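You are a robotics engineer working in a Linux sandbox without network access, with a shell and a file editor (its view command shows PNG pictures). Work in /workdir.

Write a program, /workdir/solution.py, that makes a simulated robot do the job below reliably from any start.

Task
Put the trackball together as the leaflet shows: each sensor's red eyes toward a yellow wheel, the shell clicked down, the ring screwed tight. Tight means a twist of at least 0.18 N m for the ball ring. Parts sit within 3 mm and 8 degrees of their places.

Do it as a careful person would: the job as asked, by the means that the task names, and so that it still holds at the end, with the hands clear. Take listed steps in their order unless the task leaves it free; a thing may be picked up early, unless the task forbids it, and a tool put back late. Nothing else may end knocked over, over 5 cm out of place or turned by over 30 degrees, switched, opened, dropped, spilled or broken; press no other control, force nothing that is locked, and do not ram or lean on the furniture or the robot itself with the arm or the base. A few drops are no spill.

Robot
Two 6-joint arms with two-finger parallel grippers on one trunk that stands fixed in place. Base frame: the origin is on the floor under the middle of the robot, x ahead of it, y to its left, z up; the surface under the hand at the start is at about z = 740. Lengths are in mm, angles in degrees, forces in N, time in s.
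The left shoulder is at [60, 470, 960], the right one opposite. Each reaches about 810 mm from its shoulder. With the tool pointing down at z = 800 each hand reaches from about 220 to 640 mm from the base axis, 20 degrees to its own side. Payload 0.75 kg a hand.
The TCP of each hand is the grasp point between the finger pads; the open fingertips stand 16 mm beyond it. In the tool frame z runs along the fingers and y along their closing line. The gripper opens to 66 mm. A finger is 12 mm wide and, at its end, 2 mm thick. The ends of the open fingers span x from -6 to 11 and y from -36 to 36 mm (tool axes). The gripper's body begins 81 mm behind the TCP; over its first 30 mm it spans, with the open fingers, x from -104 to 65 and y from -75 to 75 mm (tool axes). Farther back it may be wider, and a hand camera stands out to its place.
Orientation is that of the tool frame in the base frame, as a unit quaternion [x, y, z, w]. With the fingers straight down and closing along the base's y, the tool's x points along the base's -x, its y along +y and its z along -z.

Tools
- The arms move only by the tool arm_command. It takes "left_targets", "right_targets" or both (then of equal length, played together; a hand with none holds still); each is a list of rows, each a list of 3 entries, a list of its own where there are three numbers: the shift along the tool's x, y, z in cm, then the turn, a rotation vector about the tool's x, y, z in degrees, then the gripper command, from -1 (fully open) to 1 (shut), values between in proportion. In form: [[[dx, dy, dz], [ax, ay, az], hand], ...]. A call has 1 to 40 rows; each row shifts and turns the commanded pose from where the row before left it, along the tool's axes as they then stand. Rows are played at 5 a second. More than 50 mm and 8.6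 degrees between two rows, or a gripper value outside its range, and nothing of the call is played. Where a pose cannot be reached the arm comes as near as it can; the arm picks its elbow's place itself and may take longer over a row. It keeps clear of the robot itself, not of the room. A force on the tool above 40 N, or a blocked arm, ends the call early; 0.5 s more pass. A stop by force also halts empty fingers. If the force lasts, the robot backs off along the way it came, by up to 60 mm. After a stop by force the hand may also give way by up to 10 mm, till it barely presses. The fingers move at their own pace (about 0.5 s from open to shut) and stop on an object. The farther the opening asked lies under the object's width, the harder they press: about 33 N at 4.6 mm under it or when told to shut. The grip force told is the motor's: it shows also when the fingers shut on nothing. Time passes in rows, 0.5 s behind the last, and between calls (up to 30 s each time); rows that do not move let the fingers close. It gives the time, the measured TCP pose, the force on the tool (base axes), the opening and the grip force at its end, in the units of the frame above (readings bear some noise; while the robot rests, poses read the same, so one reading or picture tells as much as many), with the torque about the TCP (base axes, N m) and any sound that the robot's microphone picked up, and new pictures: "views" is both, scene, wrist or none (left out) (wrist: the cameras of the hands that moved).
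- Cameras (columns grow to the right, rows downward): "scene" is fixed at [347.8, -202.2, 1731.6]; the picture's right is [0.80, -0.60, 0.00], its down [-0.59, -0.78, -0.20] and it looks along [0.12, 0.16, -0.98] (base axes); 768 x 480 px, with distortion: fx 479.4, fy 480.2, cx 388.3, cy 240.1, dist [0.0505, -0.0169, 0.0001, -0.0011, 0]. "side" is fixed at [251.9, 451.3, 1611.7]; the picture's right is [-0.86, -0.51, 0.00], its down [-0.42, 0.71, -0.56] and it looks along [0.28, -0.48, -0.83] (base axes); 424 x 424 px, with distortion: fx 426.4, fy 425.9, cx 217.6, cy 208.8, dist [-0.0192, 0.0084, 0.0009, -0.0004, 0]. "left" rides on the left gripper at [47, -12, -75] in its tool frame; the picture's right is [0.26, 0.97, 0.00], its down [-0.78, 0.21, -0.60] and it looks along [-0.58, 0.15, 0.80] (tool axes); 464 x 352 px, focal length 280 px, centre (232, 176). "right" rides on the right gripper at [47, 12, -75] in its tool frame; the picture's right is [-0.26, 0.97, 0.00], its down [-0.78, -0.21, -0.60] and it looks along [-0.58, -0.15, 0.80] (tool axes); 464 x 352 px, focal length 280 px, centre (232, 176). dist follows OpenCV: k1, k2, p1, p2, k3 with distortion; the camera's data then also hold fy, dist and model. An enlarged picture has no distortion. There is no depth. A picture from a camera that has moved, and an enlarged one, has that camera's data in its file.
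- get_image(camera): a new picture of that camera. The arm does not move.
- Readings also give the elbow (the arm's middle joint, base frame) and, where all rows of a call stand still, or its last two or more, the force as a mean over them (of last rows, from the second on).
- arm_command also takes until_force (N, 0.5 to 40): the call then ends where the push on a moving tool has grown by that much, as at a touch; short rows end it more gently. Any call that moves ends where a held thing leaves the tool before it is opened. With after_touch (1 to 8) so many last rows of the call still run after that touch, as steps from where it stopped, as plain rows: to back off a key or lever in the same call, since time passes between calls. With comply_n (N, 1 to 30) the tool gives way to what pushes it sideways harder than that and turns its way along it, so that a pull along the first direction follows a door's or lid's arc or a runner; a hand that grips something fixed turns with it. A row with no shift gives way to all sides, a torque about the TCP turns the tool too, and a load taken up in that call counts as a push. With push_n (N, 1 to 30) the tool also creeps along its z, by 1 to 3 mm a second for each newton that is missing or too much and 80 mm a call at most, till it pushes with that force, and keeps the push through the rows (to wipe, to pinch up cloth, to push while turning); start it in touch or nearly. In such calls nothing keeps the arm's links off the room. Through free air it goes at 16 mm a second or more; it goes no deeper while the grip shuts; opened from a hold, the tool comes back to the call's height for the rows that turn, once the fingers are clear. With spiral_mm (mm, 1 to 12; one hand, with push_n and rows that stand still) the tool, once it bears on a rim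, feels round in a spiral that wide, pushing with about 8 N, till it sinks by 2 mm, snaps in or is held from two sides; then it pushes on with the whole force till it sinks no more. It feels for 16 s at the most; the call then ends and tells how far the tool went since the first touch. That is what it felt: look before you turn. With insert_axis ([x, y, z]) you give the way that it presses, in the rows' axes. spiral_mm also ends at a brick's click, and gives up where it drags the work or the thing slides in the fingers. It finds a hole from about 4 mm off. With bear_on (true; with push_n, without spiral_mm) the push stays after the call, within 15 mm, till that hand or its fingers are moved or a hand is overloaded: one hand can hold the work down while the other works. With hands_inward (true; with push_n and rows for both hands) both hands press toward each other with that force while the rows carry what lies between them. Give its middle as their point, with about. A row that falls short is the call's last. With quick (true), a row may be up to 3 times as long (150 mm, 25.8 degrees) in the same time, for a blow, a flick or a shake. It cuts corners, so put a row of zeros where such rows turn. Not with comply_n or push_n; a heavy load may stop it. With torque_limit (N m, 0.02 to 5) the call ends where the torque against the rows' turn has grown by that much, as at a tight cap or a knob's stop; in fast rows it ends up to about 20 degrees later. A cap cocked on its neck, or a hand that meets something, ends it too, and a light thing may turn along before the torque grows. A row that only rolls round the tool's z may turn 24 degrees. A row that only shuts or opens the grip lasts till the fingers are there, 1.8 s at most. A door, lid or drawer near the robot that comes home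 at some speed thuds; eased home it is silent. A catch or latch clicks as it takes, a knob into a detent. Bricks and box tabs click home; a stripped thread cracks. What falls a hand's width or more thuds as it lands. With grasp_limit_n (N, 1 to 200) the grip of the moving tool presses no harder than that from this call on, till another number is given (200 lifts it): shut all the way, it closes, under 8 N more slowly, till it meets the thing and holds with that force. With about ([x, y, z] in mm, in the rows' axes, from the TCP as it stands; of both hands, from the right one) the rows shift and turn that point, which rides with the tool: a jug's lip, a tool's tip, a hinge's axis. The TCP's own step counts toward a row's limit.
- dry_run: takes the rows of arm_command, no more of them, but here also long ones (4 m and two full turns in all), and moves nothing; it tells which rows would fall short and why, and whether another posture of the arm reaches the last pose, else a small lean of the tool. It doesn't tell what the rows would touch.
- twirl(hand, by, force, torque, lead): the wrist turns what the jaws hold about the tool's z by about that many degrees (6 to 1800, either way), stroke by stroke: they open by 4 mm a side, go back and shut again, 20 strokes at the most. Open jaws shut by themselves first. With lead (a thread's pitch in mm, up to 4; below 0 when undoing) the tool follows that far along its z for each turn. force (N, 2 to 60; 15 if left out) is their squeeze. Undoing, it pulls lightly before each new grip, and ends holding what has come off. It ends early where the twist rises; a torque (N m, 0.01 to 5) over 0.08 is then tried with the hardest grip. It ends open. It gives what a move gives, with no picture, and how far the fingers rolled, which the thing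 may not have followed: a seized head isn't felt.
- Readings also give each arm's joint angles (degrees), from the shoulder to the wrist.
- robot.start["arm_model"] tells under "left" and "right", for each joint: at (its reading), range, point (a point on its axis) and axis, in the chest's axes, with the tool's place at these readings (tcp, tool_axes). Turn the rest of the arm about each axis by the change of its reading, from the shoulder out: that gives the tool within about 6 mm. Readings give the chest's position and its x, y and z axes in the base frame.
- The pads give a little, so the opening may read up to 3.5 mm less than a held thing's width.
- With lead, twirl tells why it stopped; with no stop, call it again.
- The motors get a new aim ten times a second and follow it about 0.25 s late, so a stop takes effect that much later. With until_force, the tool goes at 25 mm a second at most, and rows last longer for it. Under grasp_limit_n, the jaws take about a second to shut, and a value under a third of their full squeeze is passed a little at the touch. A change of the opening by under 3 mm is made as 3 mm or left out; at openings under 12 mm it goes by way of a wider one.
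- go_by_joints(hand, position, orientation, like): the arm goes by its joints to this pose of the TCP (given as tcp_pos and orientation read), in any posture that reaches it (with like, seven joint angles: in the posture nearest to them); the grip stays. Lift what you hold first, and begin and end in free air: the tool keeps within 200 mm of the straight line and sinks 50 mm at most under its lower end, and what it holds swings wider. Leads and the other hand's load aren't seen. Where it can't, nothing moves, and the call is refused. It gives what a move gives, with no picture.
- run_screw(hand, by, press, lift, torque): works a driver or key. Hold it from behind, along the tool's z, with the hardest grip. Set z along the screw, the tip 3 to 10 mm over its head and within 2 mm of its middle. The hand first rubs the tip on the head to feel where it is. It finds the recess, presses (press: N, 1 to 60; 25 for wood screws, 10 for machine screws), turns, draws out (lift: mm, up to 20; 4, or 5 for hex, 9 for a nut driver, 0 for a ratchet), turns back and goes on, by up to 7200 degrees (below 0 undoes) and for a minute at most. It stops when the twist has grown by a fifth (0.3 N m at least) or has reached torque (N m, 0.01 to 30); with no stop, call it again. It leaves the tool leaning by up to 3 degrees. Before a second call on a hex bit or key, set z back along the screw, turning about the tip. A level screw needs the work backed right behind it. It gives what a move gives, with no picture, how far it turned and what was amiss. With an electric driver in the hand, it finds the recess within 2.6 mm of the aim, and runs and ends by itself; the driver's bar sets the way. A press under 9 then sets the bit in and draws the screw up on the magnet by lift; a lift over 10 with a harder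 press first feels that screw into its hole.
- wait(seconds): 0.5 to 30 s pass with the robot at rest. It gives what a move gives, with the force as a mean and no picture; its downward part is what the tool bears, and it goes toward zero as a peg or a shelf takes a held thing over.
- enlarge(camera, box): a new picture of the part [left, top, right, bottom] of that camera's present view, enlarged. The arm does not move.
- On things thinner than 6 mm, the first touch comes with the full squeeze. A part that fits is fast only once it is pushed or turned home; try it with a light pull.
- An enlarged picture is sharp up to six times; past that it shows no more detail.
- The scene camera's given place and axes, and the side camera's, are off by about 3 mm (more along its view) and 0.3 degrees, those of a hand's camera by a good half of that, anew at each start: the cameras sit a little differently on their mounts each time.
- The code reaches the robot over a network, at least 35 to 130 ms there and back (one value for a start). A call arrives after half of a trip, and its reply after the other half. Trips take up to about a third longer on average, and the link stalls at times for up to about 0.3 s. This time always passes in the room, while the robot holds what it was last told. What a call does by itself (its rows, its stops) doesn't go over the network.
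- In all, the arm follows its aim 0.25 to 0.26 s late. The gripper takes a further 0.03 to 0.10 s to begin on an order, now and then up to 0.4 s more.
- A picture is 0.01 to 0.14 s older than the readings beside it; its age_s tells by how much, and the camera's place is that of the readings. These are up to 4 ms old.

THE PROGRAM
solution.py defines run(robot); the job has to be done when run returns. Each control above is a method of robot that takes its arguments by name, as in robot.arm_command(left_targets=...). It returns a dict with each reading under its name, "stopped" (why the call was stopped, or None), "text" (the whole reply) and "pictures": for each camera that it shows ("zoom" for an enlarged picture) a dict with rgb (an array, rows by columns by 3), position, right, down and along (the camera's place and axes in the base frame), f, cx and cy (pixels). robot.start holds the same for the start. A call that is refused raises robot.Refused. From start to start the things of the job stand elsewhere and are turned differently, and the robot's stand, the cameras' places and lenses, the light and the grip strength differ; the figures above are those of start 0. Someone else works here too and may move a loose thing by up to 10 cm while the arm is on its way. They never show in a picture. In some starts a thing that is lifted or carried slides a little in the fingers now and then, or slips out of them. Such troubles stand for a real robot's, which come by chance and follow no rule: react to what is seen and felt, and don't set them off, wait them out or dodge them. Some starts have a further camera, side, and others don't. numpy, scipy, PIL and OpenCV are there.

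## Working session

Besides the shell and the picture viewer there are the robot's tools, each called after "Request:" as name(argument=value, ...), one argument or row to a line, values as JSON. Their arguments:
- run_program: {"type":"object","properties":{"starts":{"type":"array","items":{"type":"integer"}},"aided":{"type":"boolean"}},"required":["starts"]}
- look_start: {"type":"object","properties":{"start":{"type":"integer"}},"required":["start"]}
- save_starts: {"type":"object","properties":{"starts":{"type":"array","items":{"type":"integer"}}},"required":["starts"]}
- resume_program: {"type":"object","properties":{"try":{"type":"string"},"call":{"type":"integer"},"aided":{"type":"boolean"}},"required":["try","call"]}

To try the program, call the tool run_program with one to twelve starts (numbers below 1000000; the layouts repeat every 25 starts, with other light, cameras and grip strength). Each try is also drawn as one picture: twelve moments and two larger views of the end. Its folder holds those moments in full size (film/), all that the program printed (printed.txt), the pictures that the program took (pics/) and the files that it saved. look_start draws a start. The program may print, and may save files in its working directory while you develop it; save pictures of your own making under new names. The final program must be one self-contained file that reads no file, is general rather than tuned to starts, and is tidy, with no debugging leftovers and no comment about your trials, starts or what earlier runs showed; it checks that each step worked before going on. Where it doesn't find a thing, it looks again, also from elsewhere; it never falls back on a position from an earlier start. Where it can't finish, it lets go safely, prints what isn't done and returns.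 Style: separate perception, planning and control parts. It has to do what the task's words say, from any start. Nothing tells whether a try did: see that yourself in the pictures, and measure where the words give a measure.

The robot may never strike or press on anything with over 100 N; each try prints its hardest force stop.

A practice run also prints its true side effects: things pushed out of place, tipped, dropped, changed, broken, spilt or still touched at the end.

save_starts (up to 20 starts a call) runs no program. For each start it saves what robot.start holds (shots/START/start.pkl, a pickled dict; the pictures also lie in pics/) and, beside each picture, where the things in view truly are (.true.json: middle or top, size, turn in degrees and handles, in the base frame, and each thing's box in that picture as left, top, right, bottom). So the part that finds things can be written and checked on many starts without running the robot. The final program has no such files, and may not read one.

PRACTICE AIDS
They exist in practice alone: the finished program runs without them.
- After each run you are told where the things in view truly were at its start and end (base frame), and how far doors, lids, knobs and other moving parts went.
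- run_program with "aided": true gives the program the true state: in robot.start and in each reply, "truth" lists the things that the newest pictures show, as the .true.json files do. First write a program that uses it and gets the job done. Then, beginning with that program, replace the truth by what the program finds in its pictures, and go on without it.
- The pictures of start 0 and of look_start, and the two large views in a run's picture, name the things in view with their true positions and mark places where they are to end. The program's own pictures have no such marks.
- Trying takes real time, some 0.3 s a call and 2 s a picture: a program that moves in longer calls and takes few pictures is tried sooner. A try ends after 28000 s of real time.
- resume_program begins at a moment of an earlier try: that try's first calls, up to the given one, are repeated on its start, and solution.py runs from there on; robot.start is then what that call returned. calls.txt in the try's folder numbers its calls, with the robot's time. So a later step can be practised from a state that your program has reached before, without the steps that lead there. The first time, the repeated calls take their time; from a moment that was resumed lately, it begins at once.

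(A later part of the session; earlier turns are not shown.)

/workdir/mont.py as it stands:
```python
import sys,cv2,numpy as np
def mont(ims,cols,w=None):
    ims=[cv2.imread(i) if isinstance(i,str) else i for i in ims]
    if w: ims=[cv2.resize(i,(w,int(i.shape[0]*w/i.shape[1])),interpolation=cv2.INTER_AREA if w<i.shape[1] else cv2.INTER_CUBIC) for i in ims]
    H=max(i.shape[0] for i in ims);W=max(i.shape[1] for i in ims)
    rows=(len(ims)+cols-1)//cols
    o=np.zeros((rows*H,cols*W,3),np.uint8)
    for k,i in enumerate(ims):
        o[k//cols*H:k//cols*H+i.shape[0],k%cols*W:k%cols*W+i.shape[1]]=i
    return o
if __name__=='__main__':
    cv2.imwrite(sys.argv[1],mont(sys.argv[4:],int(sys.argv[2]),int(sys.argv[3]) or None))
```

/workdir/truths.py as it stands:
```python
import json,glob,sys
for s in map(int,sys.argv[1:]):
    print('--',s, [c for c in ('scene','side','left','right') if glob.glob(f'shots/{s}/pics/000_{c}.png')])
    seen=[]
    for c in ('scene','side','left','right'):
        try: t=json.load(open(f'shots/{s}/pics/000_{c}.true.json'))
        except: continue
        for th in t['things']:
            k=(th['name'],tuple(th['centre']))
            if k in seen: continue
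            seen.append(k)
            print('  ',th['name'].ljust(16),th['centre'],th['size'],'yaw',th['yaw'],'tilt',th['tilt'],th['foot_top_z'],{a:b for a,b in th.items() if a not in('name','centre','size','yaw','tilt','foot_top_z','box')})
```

View /workdir/v/a.png

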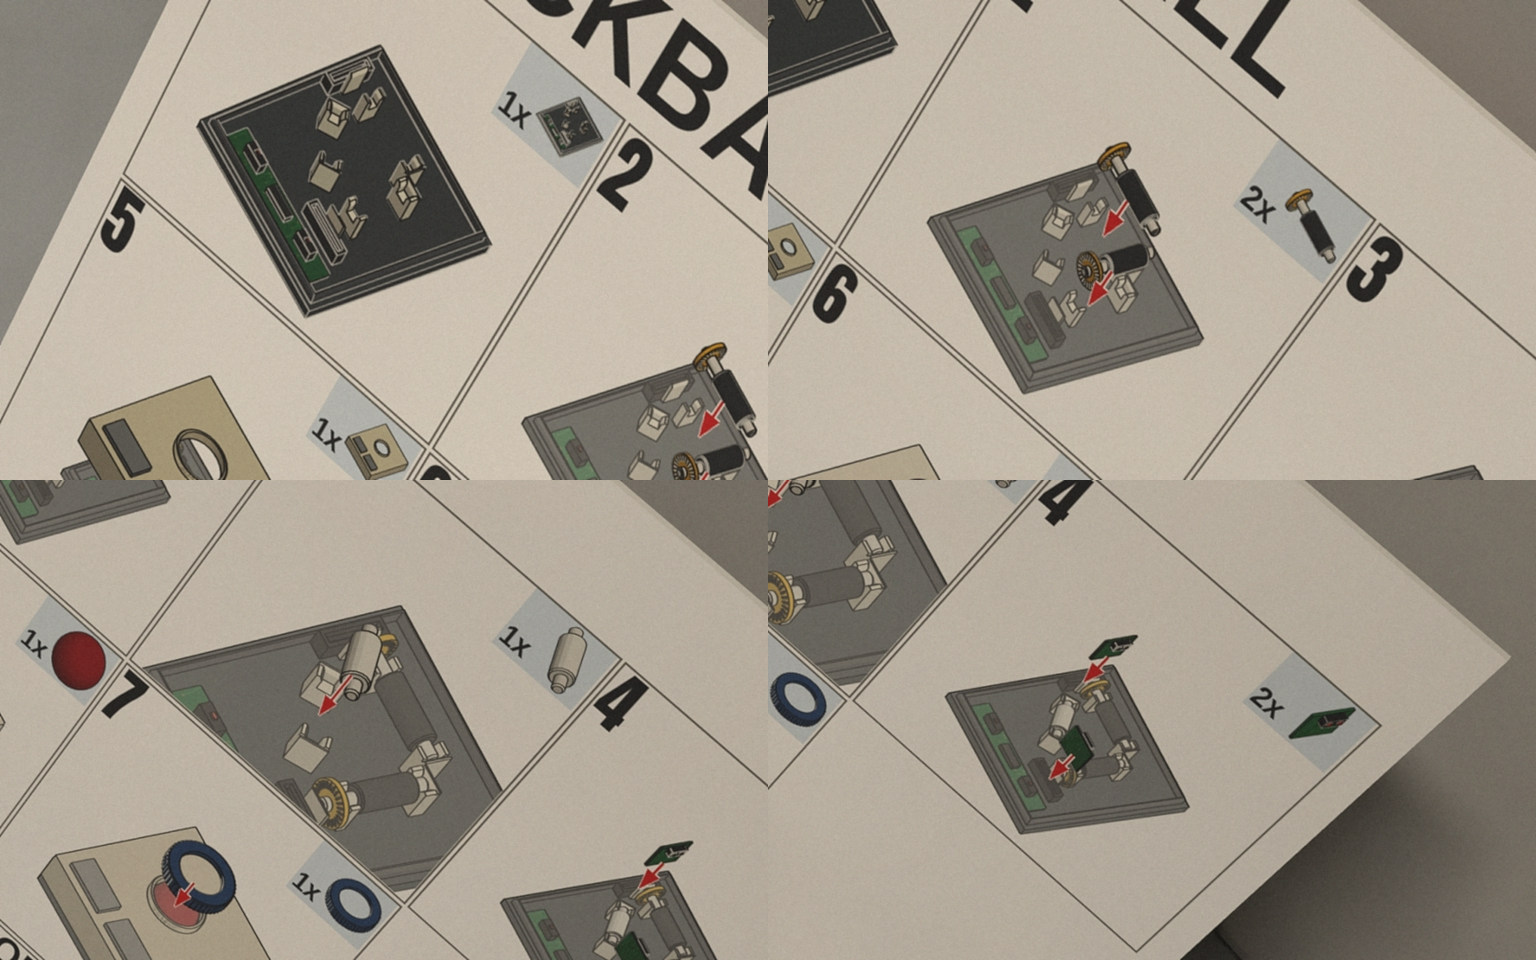

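View /workdir/v/b.png

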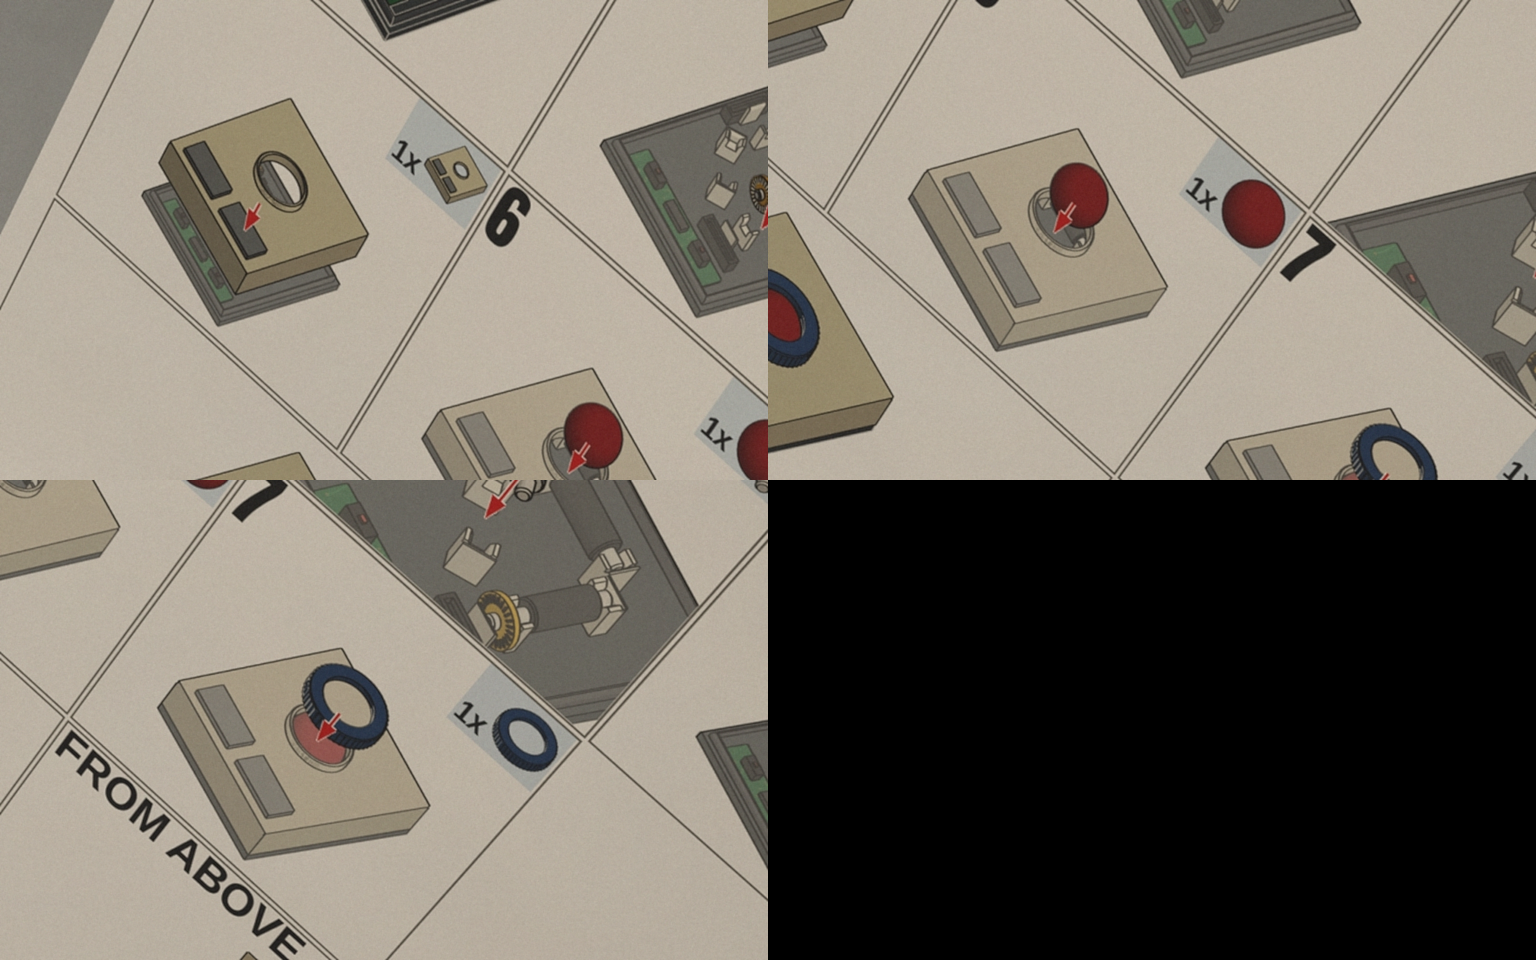

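```bash
cd /workdir; python3 mont.py v/a.png 3 640 $(for i in 1 2 3 4 5 6 7 8 9 10 11 12; do echo shots/$i/pics/000_scene.png; done); python3 mont.py v/b.png 3 640 $(for i in 13 14 15 16 17 18 19 20 21 22 23 24; do echo shots/$i/pics/000_scene.png; done); python3 - <<'E'
import pickle,numpy as np
np.set_printoptions(suppress=True,precision=2,linewidth=200)
for i in range(30):
    s=pickle.load(open(f'shots/{i}/start.pkl','rb'))
    p=s['pictures'] if 'pictures' in s else s
    sc=p['scene']
    print(i,list(p.keys())[-5:],sc['position'],sc['along'],sc['f'],sc['rgb'].shape,'|',p['side']['position'] if 'side' in p else None, p['side']['rgb'].shape if 'side' in p else '',p['left']['f'],p['left']['rgb'].shape,s['chest position'],s['left_tcp_pos'],s['right_tcp_pos'])
E
```

```text
0 ['scene', 'right', 'left', 'side'] [ 347.8 -202.2 1731.6] [ 0.12  0.16 -0.98] 479.4 (480, 768, 3) | [ 251.9  451.3 1611.7] (424, 424, 3) 280.4 (352, 464, 3) [0.0, 0.1, 960.0] [278.3, 80.6, 1048.3] [308.2, -173.1, 1080.9]
1 ['scene', 'right', 'left', 'side'] [ 265.1  -85.4 1712.3] [ 0.2   0.05 -0.98] 635.0 (480, 768, 3) | [ 469.9  605.3 1456.3] (424, 424, 3) 280.4 (352, 464, 3) [0.1, -0.1, 959.8] [274.8, 91.5, 1051.0] [273.4, -95.3, 1067.5]
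2 ['scene', 'right', 'left', 'side'] [ 246.  -263.3 1695.9] [ 0.22  0.26 -0.94] 570.5 (480, 768, 3) | [ 165.9  406.2 1609.7] (424, 424, 3) 280.4 (352, 464, 3) [0.0, 0.1, 960.0] [325.3, 139.3, 1008.1] [320.1, -148.1, 1005.8]
3 ['scene', 'right', 'left', 'side'] [ 207.9 -128.1 1701.6] [ 0.35  0.16 -0.92] 635.0 (480, 768, 3) | [ 395.   704.9 1348.8] (424, 424, 3) 280.4 (352, 464, 3) [0.0, -0.0, 960.0] [272.6, 97.3, 1053.0] [310.9, -168.0, 1062.4]
4 ['scene', 'right', 'left', 'side'] [ 275.7 -244.4 1719. ] [ 0.22  0.26 -0.94] 529.9 (480, 768, 3) | [ 125.7  831.  1592.3] (424, 424, 3) 280.4 (352, 464, 3) [0.1, 0.1, 959.8] [273.8, 95.8, 1076.1] [362.9, -206.7, 1032.7]
5 ['scene', 'right', 'left', 'side'] [ 338.3 -152.7 1708.3] [ 0.17  0.18 -0.97] 467.0 (480, 768, 3) | [ 777.1  518.  1462. ] (424, 424, 3) 280.4 (352, 464, 3) [-0.1, -0.1, 960.0] [320.7, 150.2, 1054.2] [328.3, -129.7, 1016.5]
6 ['scene', 'right', 'left', 'side'] [ 475.3    0.7 1736.3] [-0.06 -0.08 -0.99] 491.4 (480, 768, 3) | [ 115.9  559.1 1384.6] (424, 424, 3) 280.4 (352, 464, 3) [-0.1, 0.1, 960.1] [281.3, 68.5, 1056.9] [393.8, -215.3, 1021.7]
7 ['scene', 'right', 'left', 'side'] [ 266.6 -228.9 1707.6] [ 0.25  0.22 -0.94] 557.4 (480, 768, 3) | [  85.8  877.5 1522.4] (424, 424, 3) 280.4 (352, 464, 3) [-0.1, 0.0, 959.9] [345.2, 74.3, 1033.7] [367.0, -198.9, 1005.4]
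8 ['scene', 'right', 'left', 'side'] [ 243.2  -34.9 1701.6] [ 0.24 -0.07 -0.97] 505.5 (480, 768, 3) | [ 756.8  419.1 1487.5] (424, 424, 3) 280.4 (352, 464, 3) [-0.1, -0.0, 960.1] [337.0, 104.4, 982.2] [447.8, -310.8, 1017.1]
9 ['scene', 'right', 'left', 'side'] [ 633.1 -100.8 1721.4] [-0.19  0.03 -0.98] 569.0 (480, 768, 3) | [ 128.2 -403.6 1548.7] (424, 424, 3) 280.4 (352, 464, 3) [-0.1, -0.1, 960.1] [330.2, 126.7, 1041.1] [408.5, -212.1, 986.7]
10 ['scene', 'right', 'left', 'side'] [ 647.1  210.4 1717.7] [-0.18 -0.18 -0.97] 514.4 (480, 768, 3) | [ 395.7  700.1 1387.8] (424, 424, 3) 280.4 (352, 464, 3) [-0.0, -0.1, 960.0] [331.2, 123.7, 1031.5] [373.3, -186.6, 976.9]
11 ['scene', 'right', 'left', 'side'] [ 492.7  176.7 1711.7] [-0.07 -0.23 -0.97] 459.4 (480, 768, 3) | [  24.3  732.1 1712. ] (424, 424, 3) 280.4 (352, 464, 3) [-0.1, 0.0, 959.9] [341.4, 91.9, 1011.5] [432.7, -260.4, 994.3]
12 ['scene', 'right', 'left', 'side'] [ 812.6   56.6 2099.5] [-0.27 -0.04 -0.96] 635.0 (480, 768, 3) | [ 335.3 -468.9 1631.3] (424, 424, 3) 280.4 (352, 464, 3) [0.0, 0.3, 960.1] [335.3, 110.4, 1002.8] [315.7, -159.8, 1037.9]
13 ['scene', 'right', 'left', 'side'] [ 765.2  -35.8 1671. ] [-0.33 -0.08 -0.94] 575.5 (480, 768, 3) | [  45.2  507.  1845.3] (424, 424, 3) 280.4 (352, 464, 3) [-0.1, -0.0, 960.0] [347.8, 58.4, 1018.9] [345.7, -235.0, 1076.1]
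14 ['scene', 'right', 'left', 'side'] [ 738.2 -522.5 1527.6] [-0.24  0.58 -0.78] 530.0 (480, 768, 3) | [  62.6  687.9 1781.3] (424, 424, 3) 280.4 (352, 464, 3) [-0.1, -0.0, 960.2] [377.0, 179.9, 993.4] [377.7, -176.2, 971.6]
15 ['scene', 'right', 'left', 'side'] [ 272.5  -27.5 1778.4] [ 0.22 -0.   -0.98] 631.0 (480, 768, 3) | [  62.   628.2 1911.9] (424, 424, 3) 280.4 (352, 464, 3) [0.1, 0.0, 959.9] [271.7, 100.3, 1056.2] [325.0, -138.7, 1037.1]
16 ['scene', 'right', 'left', 'side'] [ 307.3  276.9 1710.7] [ 0.24 -0.26 -0.94] 471.1 (480, 768, 3) | [  61.5  972.5 1528.1] (424, 424, 3) 280.4 (352, 464, 3) [0.1, -0.1, 960.0] [263.4, 122.2, 1067.4] [321.6, -145.7, 1017.0]
17 ['scene', 'right', 'left', 'side'] [ 532.8   11.2 1753.3] [-0.13 -0.09 -0.99] 505.9 (480, 768, 3) | [ 243.   745.3 1246.9] (424, 424, 3) 280.4 (352, 464, 3) [-0.1, -0.0, 959.9] [267.4, 110.3, 1075.8] [319.4, -152.0, 1058.0]
18 ['scene', 'right', 'left', 'side'] [ 159.9    5.6 2100.3] [ 0.24 -0.   -0.97] 635.0 (480, 768, 3) | [ 681.5  561.4 1525.8] (424, 424, 3) 280.4 (352, 464, 3) [0.1, 0.0, 960.3] [338.8, 99.6, 969.7] [326.0, -134.6, 1013.8]
19 ['scene', 'right', 'left', 'side'] [ 489.6   17.4 1750.7] [ 0.03 -0.07 -1.  ] 496.1 (480, 768, 3) | [ 120.   914.5 1504.5] (424, 424, 3) 280.4 (352, 464, 3) [-0.2, 0.1, 960.0] [346.2, 68.3, 1031.9] [403.4, -298.4, 1064.5]
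20 ['scene', 'right', 'left', 'side'] [ 683.   -39.6 1759. ] [-0.26  0.07 -0.96] 518.6 (480, 768, 3) | [ 156.3 -365.4 1633.6] (424, 424, 3) 280.4 (352, 464, 3) [0.1, 0.0, 960.2] [341.1, 91.7, 1000.5] [367.4, -198.4, 1002.0]
21 ['scene', 'right', 'left', 'side'] [ 293.7  227.5 1679.6] [ 0.28 -0.25 -0.93] 499.3 (480, 768, 3) | [ 812.8 -520.7 1465.9] (424, 424, 3) 280.4 (352, 464, 3) [-0.0, 0.1, 960.0] [342.9, 82.5, 1015.0] [326.3, -135.8, 997.4]
22 ['scene', 'right', 'left', 'side'] [ 511.8  141.7 1720.7] [-0.13 -0.15 -0.98] 433.0 (480, 768, 3) | [ -62.   694.7 1734.3] (424, 424, 3) 280.4 (352, 464, 3) [0.1, -0.1, 959.9] [340.2, 95.5, 1005.7] [379.7, -173.0, 992.1]
23 ['scene', 'right', 'left', 'side'] [ 280.   -97.3 1684. ] [ 0.19  0.09 -0.98] 543.3 (480, 768, 3) | [ 671.8  499.3 1455. ] (424, 424, 3) 280.4 (352, 464, 3) [0.0, 0.0, 960.0] [264.5, 118.6, 1077.4] [262.8, -121.9, 1078.7]
24 ['scene', 'right', 'left', 'side'] [ 267.1  224.8 1681.9] [ 0.21 -0.29 -0.93] 471.0 (480, 768, 3) | [ 723.5  577.4 1443. ] (424, 424, 3) 280.4 (352, 464, 3) [-0.0, -0.0, 960.1] [330.0, 128.4, 1034.3] [375.1, -182.3, 1005.3]
25 ['scene', 'right', 'left', 'side'] [ 144.7 -320.8 2024.9] [ 0.26  0.24 -0.94] 635.0 (480, 768, 3) | [ 577.3  701.2 1397. ] (424, 424, 3) 280.4 (352, 464, 3) [-0.0, 0.1, 960.2] [334.0, 115.8, 988.6] [308.7, -171.4, 1050.9]
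26 ['scene', 'right', 'left', 'side'] [ 658.8 -121.3 1688.5] [-0.26  0.07 -0.96] 549.8 (480, 768, 3) | [ 138.1 -247.3 2019.5] (424, 424, 3) 280.4 (352, 464, 3) [0.1, -0.0, 960.2] [276.3, 86.3, 1057.2] [333.8, -115.8, 1026.5]
27 ['scene', 'right', 'left', 'side'] [ 230.4  180.3 1718.6] [ 0.23 -0.24 -0.94] 496.8 (480, 768, 3) | [ 132.9  678.3 1323.7] (424, 424, 3) 280.4 (352, 464, 3) [-0.1, -0.1, 960.0] [341.6, 88.9, 982.6] [366.7, -198.6, 1041.5]
28 ['scene', 'right', 'left', 'side'] [ 577.  -157.2 1726. ] [-0.14  0.18 -0.97] 478.5 (480, 768, 3) | [ 108.8  780.1 1731.4] (424, 424, 3) 280.4 (352, 464, 3) [-0.0, 0.1, 960.0] [398.2, 123.7, 968.2] [325.5, -135.7, 1020.6]
29 ['scene', 'right', 'left', 'side'] [ 538.7  116.  1731.7] [-0.07 -0.21 -0.97] 448.0 (480, 768, 3) | [ 321.1  635.7 1319.2] (424, 424, 3) 280.4 (352, 464, 3) [-0.1, -0.2, 960.0] [349.5, 51.9, 1022.2] [356.0, -218.4, 1040.6]
```

View /workdir/v/a.png

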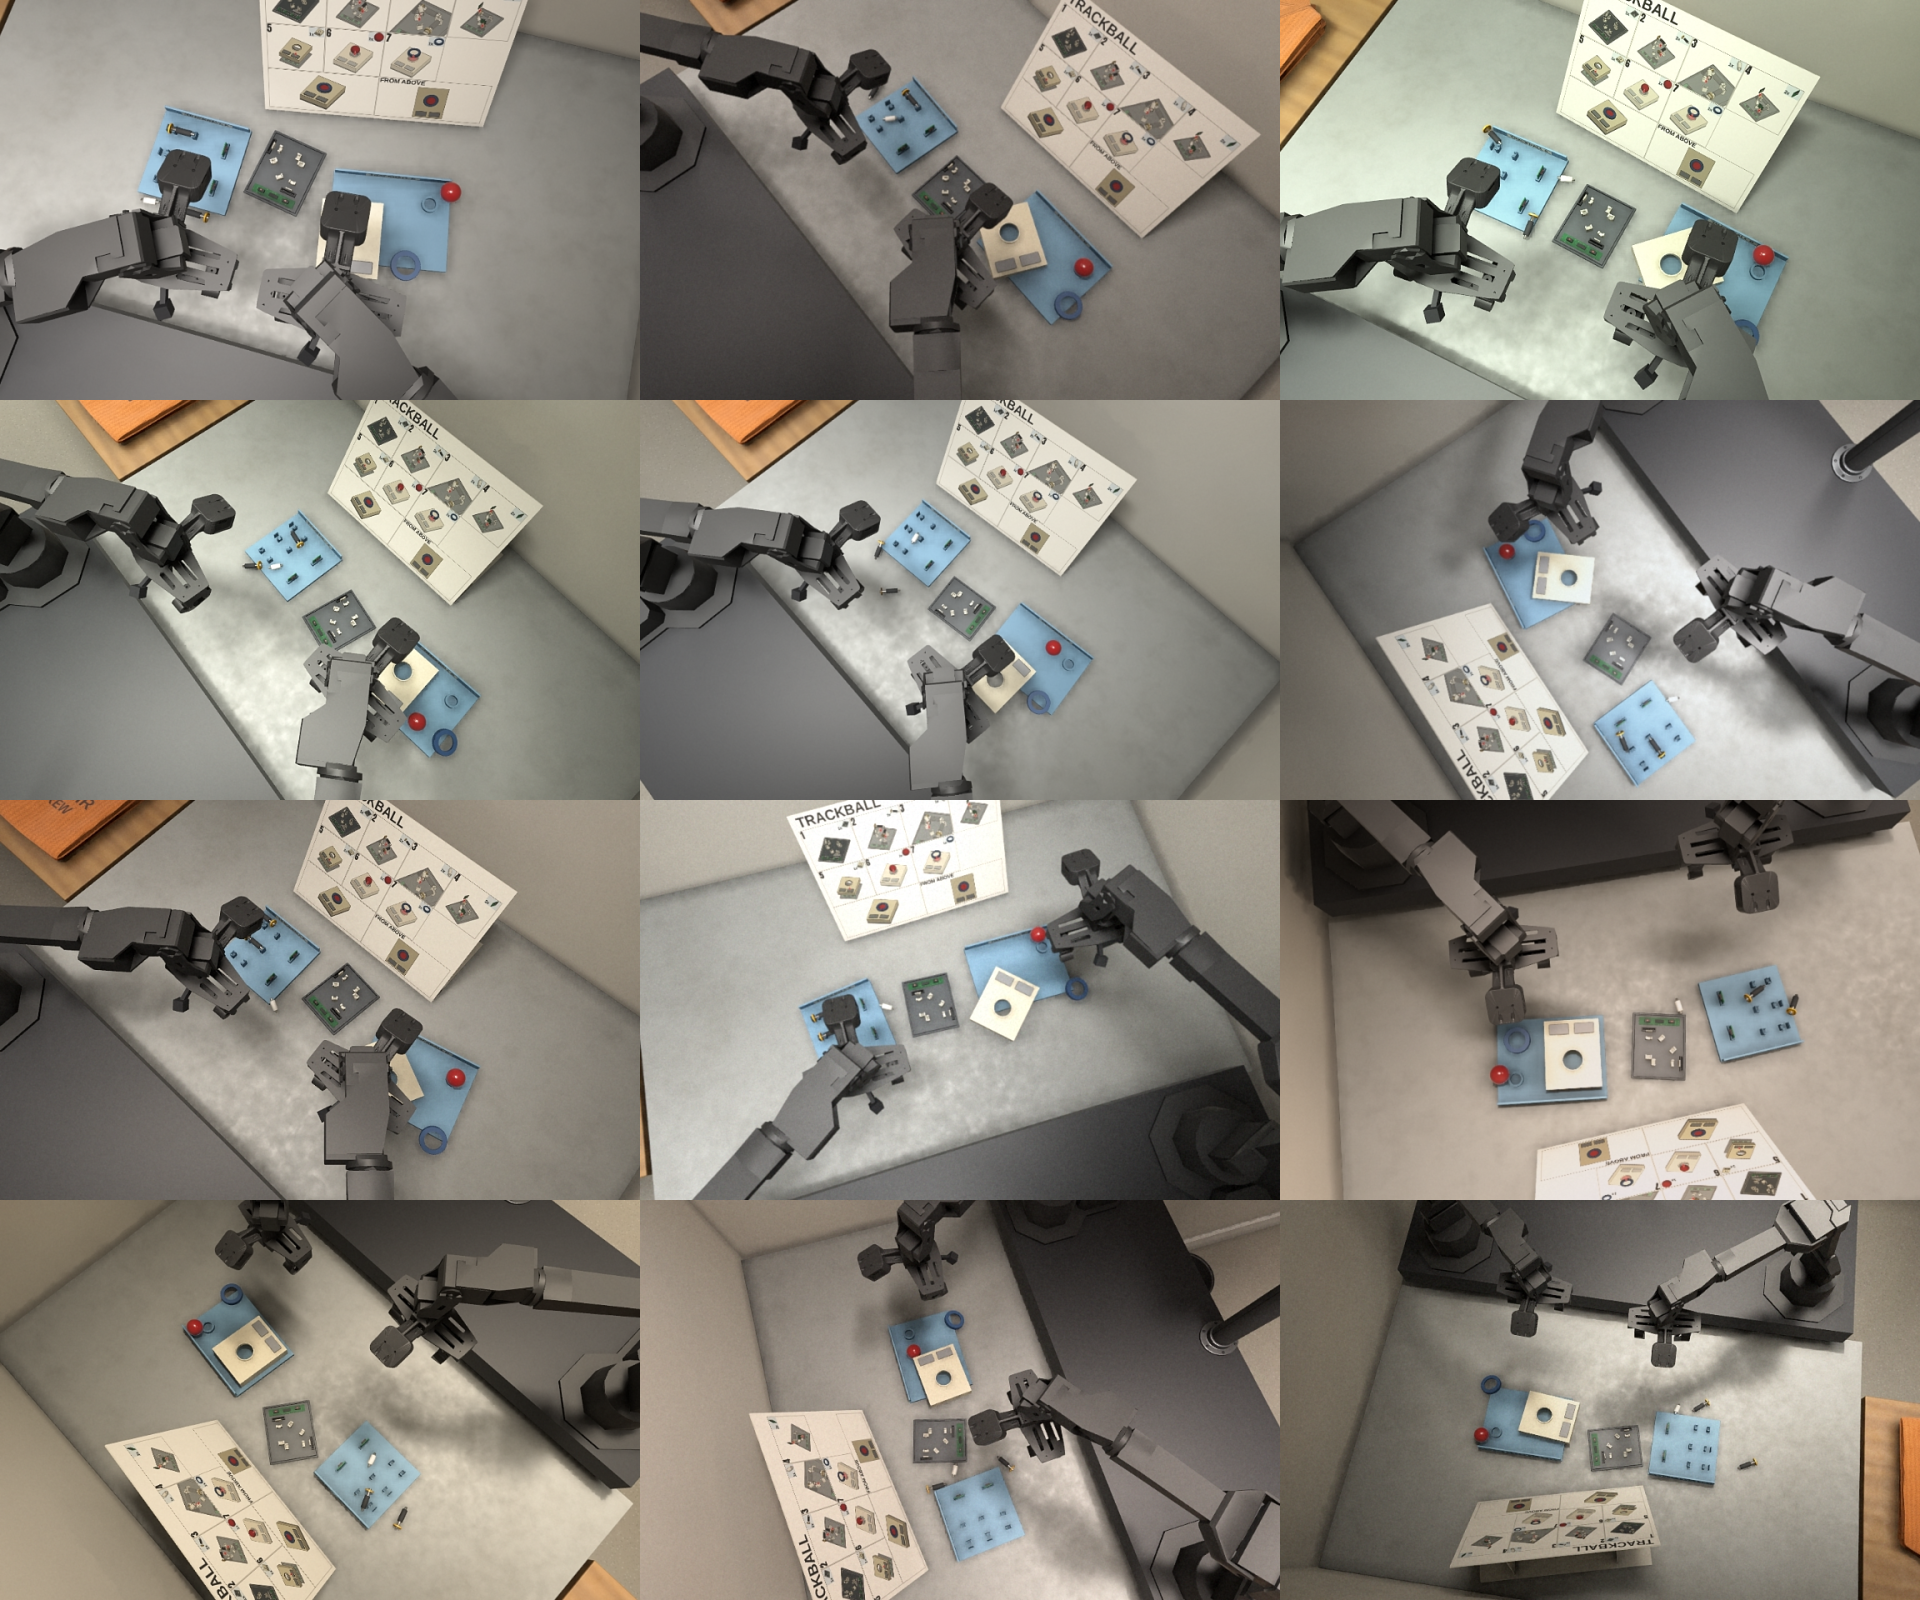

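View /workdir/v/b.png

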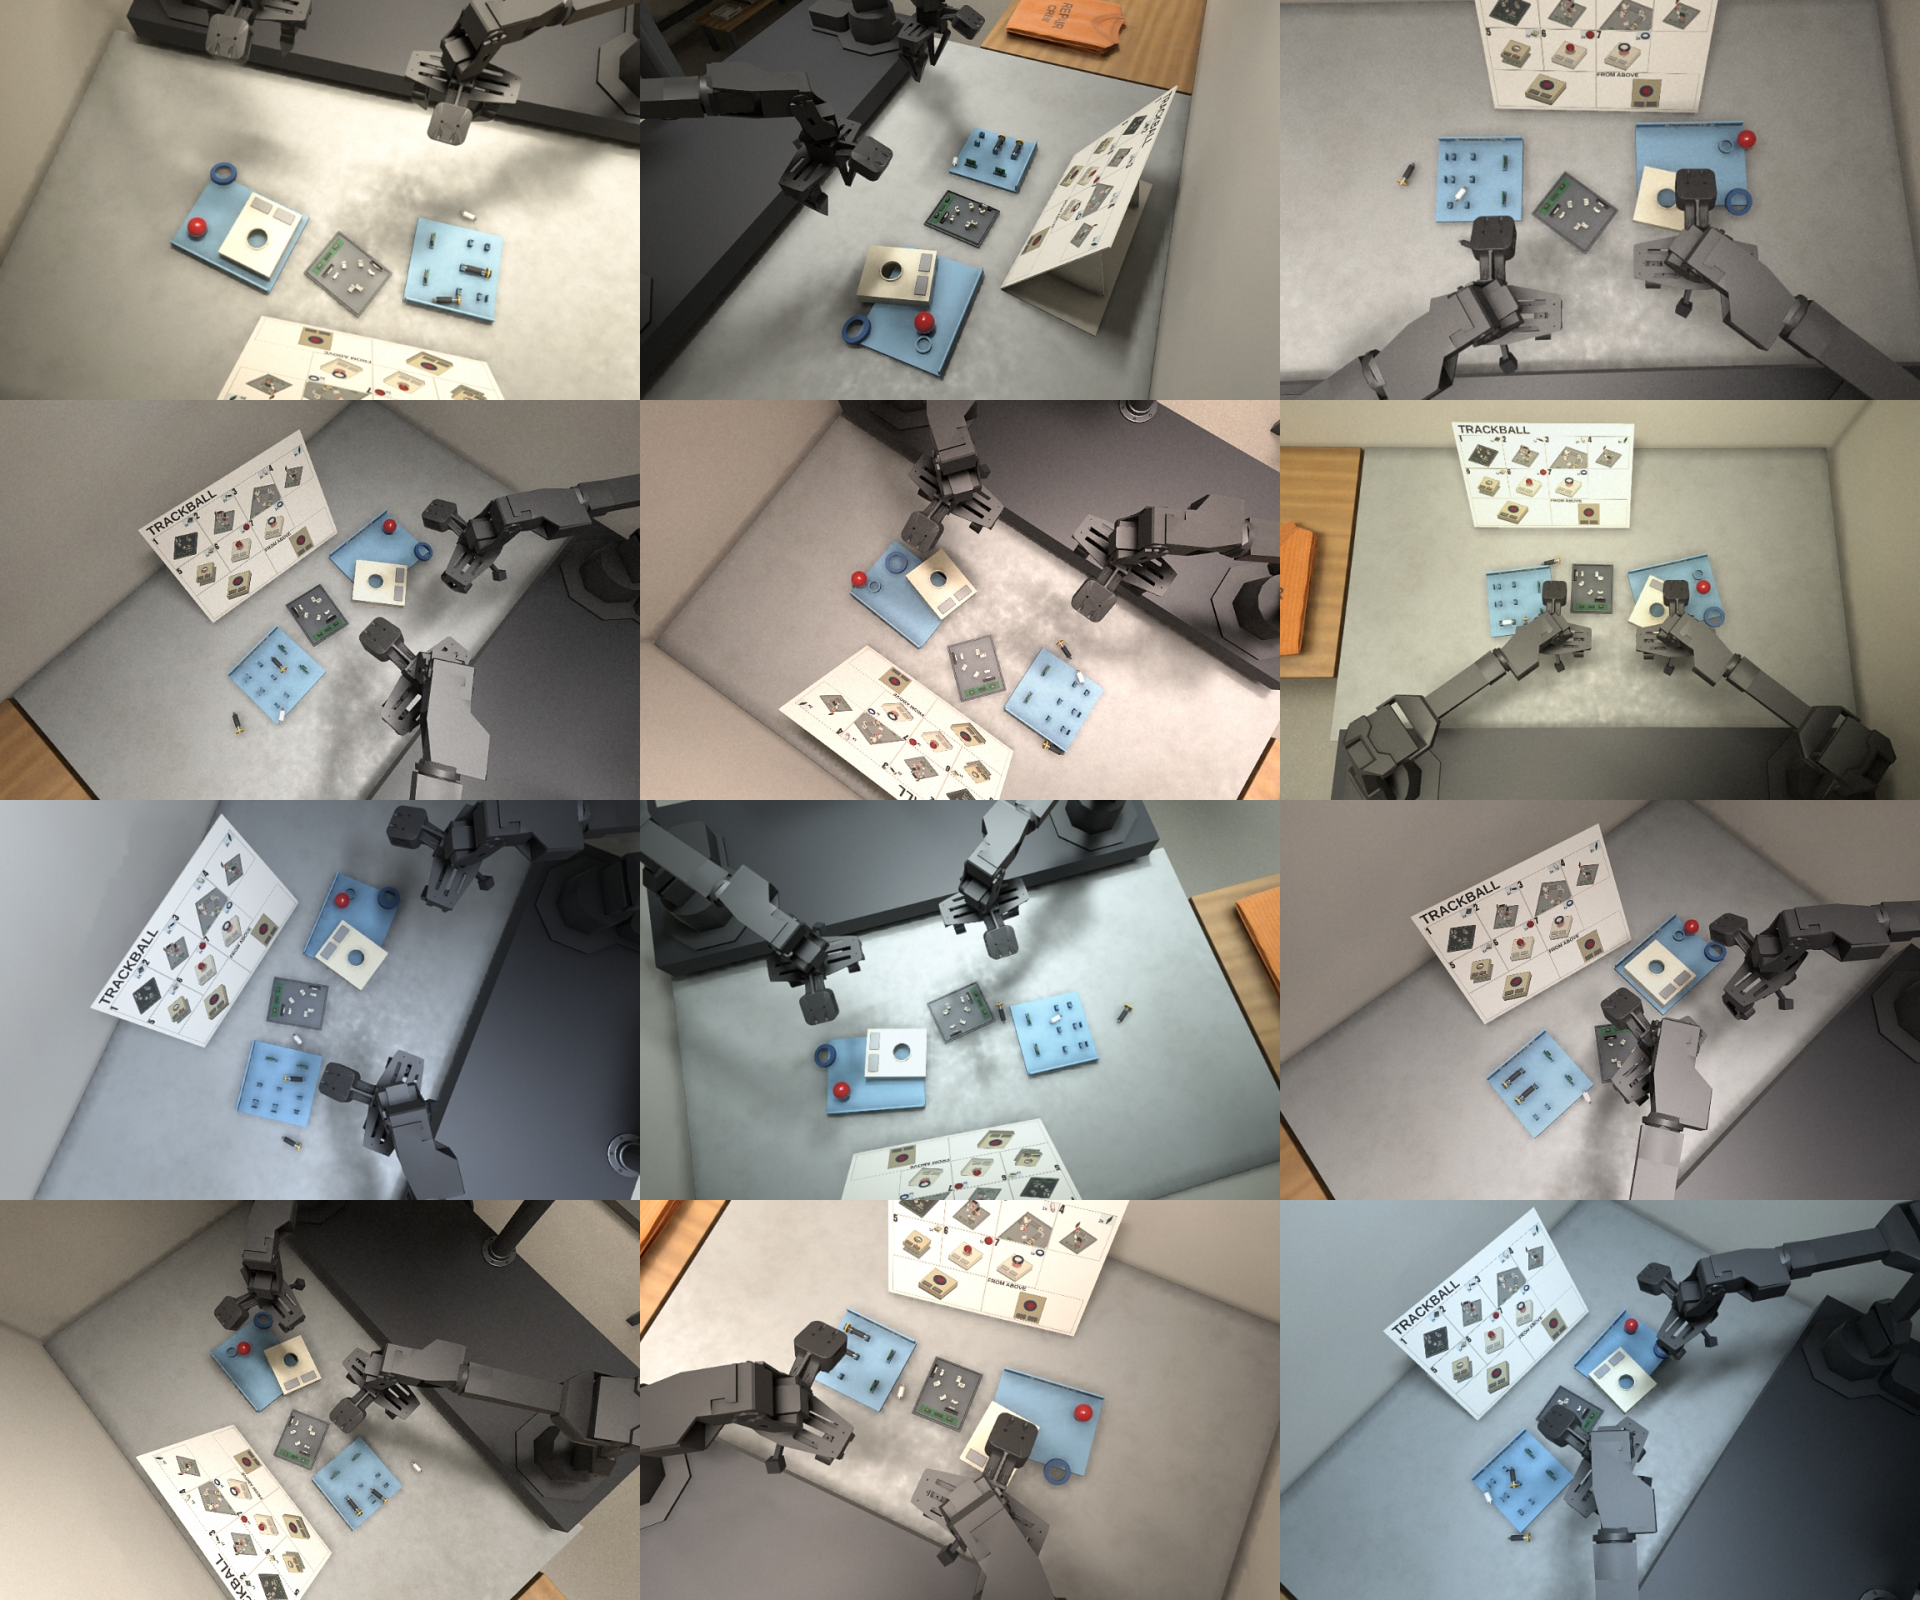

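```bash
cd /workdir
cat > solution.py <<'E'
import numpy as np, os, time
from scipy.spatial.transform import Rotation as Rot
def run(robot):
    print(os.getcwd(), os.cpu_count())
    def show(tag,r):
        R=Rot.from_quat(r['left_orientation']).as_matrix()
        e=Rot.from_matrix(R@np.diag([-1,1,-1])).as_rotvec(degrees=True)
        print(tag,r['time_s'],r['left_tcp_pos'],np.round(e,2),r['left_ft_force'],r['left_wrist_torque'],r['left_joint angles'],r['left_gripper_width'],r['stopped'])
    show('start',robot.start)
    for i in range(4):
        r=robot.arm_command(left_targets=[[[0,0,0],[0,0,0],-1]]); show('zero',r)
    print(r['text']); print(list(r.keys()))
    r=robot.arm_command(left_targets=[[[-1.0,0,2.0],[0,0,0],-1]]*10); show('go',r)
    for i in range(3):
        r=robot.arm_command(left_targets=[[[0,0,0],[0,0,0],-1]]); show('zero',r)
    r=robot.wait(seconds=2); show('wait',r)
    for ax in range(3):
        for sg in (1,-1):
            for i in range(12):
                d=[0,0,0]; d[ax]=0.1*sg
                r=robot.arm_command(left_targets=[[d,[0,0,0],-1]]); show('ax%d %d'%(ax,sg),r)
    r=robot.dry_run(left_targets=[[[-20,0,0],[0,0,0],-1]]); print(r)
    r=robot.dry_run(left_targets=[[[-2,0,0],[0,0,0],-1]]); print(r)
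    for g in (0,0.5,0.8,1,-1):
        r=robot.arm_command(left_targets=[[[0,0,0],[0,0,0],g]]); show('grip%.1f'%g,r); print(r['left_grip_force'])
E
```

```text
(no output)
```

Request:
run_program(
  starts=[0],
)

```text
start 0: the program ran to its end; ended at 70 s after 88 calls; force stops 0; side effects: none; picture: runs/005_start0/film.png
truly, at the start (base frame, mm): trackball base middle [450.0, 11.0, 752.0], turned 162.0 degrees; encoder roller middle [482.0, 124.0, 748.0], turned 6.0 degrees; sensor board middle [552.0, 168.0, 762.0], turned -90.0 degrees; encoder roller middle [488.0, 211.0, 758.0], turned -23.0 degrees; sensor board middle [478.0, 168.0, 762.0], turned -90.0 degrees; idler roller middle [505.0, 353.0, 746.0], turned -20.0 degrees; tracker ball middle [557.0, -292.0, 773.0], turned -93.0 degrees; trackball shell middle [521.0, -172.0, 766.0], turned -93.0 degrees; ball ring middle [491.0, -312.0, 755.0], turned 76.0 degrees; shell holder middle [525.0, -218.0, 754.0], turned -93.0 degrees; roller holder middle [520.0, 220.0, 754.0], turned -90.0 degrees
truly, at the end (base frame, mm): trackball base middle [450.0, 11.0, 752.0], turned 162.0 degrees; encoder roller middle [482.0, 124.0, 748.0], turned 6.0 degrees; sensor board middle [552.0, 168.0, 762.0], turned -90.0 degrees; encoder roller middle [488.0, 211.0, 758.0], turned -23.0 degrees; sensor board middle [478.0, 168.0, 762.0], turned -90.0 degrees; idler roller middle [505.0, 353.0, 746.0], turned -20.0 degrees; tracker ball middle [557.0, -292.0, 773.0], turned -93.0 degrees; trackball shell middle [521.0, -172.0, 766.0], turned -93.0 degrees; ball ring middle [491.0, -312.0, 755.0], turned 76.0 degrees; roller holder middle [520.0, 220.0, 754.0], turned -90.0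 degrees; shell holder middle [525.0, -218.0, 754.0], turned -93.0 degrees; trackball leaflet middle [806.0, 17.0, 873.0], turned -82.0 degrees
92  0.8  -0.23] [-0.3, 1.7, -0.1] [-0.05, -0.04, -0.07] [50.5, 37.5, 0.0, 76.5, 0.1, 67.3, 50.2] 66.0 None
ax2 -1 60.7 [377.2, 85.3, 840.4] [ 1.15  1.03 -0.23] [-1.5, 2.5, -0.8] [-0.05, -0.08, -0.08] [50.5, 37.5, 0.0, 76.5, 0.1, 67.6, 50.2] 66.0 None
ax2 -1 61.4 [376.9, 85.7, 840.4] [ 1.15  1.15 -0.23] [-2.0, 2.3, -0.4] [-0.03, -0.07, -0.05] [50.5, 37.5, 0.0, 76.5, 0.1, 67.7, 50.2] 66.0 None
ax2 -1 62.2 [376.8, 85.7, 840.5] [ 1.26  1.03 -0.23] [-1.2, 2.3, -1.9] [-0.07, -0.06, -0.04] [50.5, 37.5, 0.0, 76.5, 0.1, 67.7, 50.2] 66.0 None
ax2 -1 63.0 [376.8, 85.6, 840.6] [ 1.26  1.03 -0.23] [0.1, 0.7, -0.4] [-0.06, -0.05, -0.05] [50.5, 37.5, 0.0, 76.5, 0.1, 67.8, 50.2] 66.0 None
ax2 -1 63.7 [376.2, 86.6, 840.9] [ 1.49  1.26 -0.23] [-1.0, 3.6, -2.1] [-0.02, -0.05, -0.05] [50.5, 37.5, 0.0, 76.5, 0.1, 68.1, 50.2] 66.0 None
ax2 -1 64.6 [375.9, 86.6, 841.3] [ 1.72  1.37 -0.23] [-3.7, 3.2, -1.7] [-0.07, -0.07, -0.05] [50.5, 37.5, 0.0, 76.3, 0.1, 68.4, 50.2] 66.0 None
ax2 -1 65.3 [375.9, 86.4, 841.4] [ 1.6   1.37 -0.23] [-1.5, 2.6, -2.5] [0.02, 0.01, -0.05] [50.5, 37.4, 0.0, 76.3, 0.1, 68.4, 50.2] 66.0 None
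{'stopped': None, 'text': 'left hand would fall short: row 1 (row 1: joint 2 at its end (1 is at the shoulder); short by 63.0 mm and 0.0 degrees; no clear posture reaches the last pose from here; it does with the tool turned by [-21.0, -21.0, 0.0] degrees about the base axes)', 'left hand would fall short': 'row 1 (row 1: joint 2 at its end (1 is at the shoulder); short by 63.0 mm and 0.0 degrees; no clear posture reaches the last pose from here; it does with the tool turned by [-21.0, -21.0, 0.0] degrees about the base axes)', 'pictures': {}}
{'stopped': None, 'text': 'every row is in reach', 'every row is in reach': '', 'pictures': {}}
grip0.0 66.4 [375.9, 86.4, 841.7] [ 1.72  1.37 -0.23] [-1.9, 2.8, -1.9] [-0.09, -0.04, -0.02] [50.5, 37.4, 0.0, 76.3, 0.1, 68.5, 50.2] 33.0 None
0.0
grip0.5 67.3 [375.7, 86.6, 842.2] [ 1.72  1.37 -0.23] [-2.1, 3.6, -2.3] [-0.07, -0.04, 0.02] [50.5, 37.4, 0.0, 76.2, 0.1, 68.5, 50.2] 16.0 None
0.1
grip0.8 68.3 [375.6, 86.6, 842.4] [ 1.72  1.37 -0.23] [-2.5, 2.2, -2.0] [-0.07, -0.08, -0.01] [50.5, 37.4, 0.0, 76.2, 0.1, 68.6, 50.2] 6.0 None
0.1
grip1.0 69.1 [376.8, 85.6, 842.1] [ 1.37  1.26 -0.23] [0.7, -0.8, -1.8] [-0.05, -0.07, -0.07] [50.5, 37.4, 0.0, 76.2, 0.0, 68.2, 50.2] 0.0 None
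25.5
grip-1.0 70.2 [376.8, 85.6, 842.3] [ 1.37  1.26 -0.23] [1.1, -1.4, -1.9] [0.0, -0.03, -0.04] [50.5, 37.4, 0.0, 76.2, 0.0, 68.2, 50.2] 66.0 None
0.1
```

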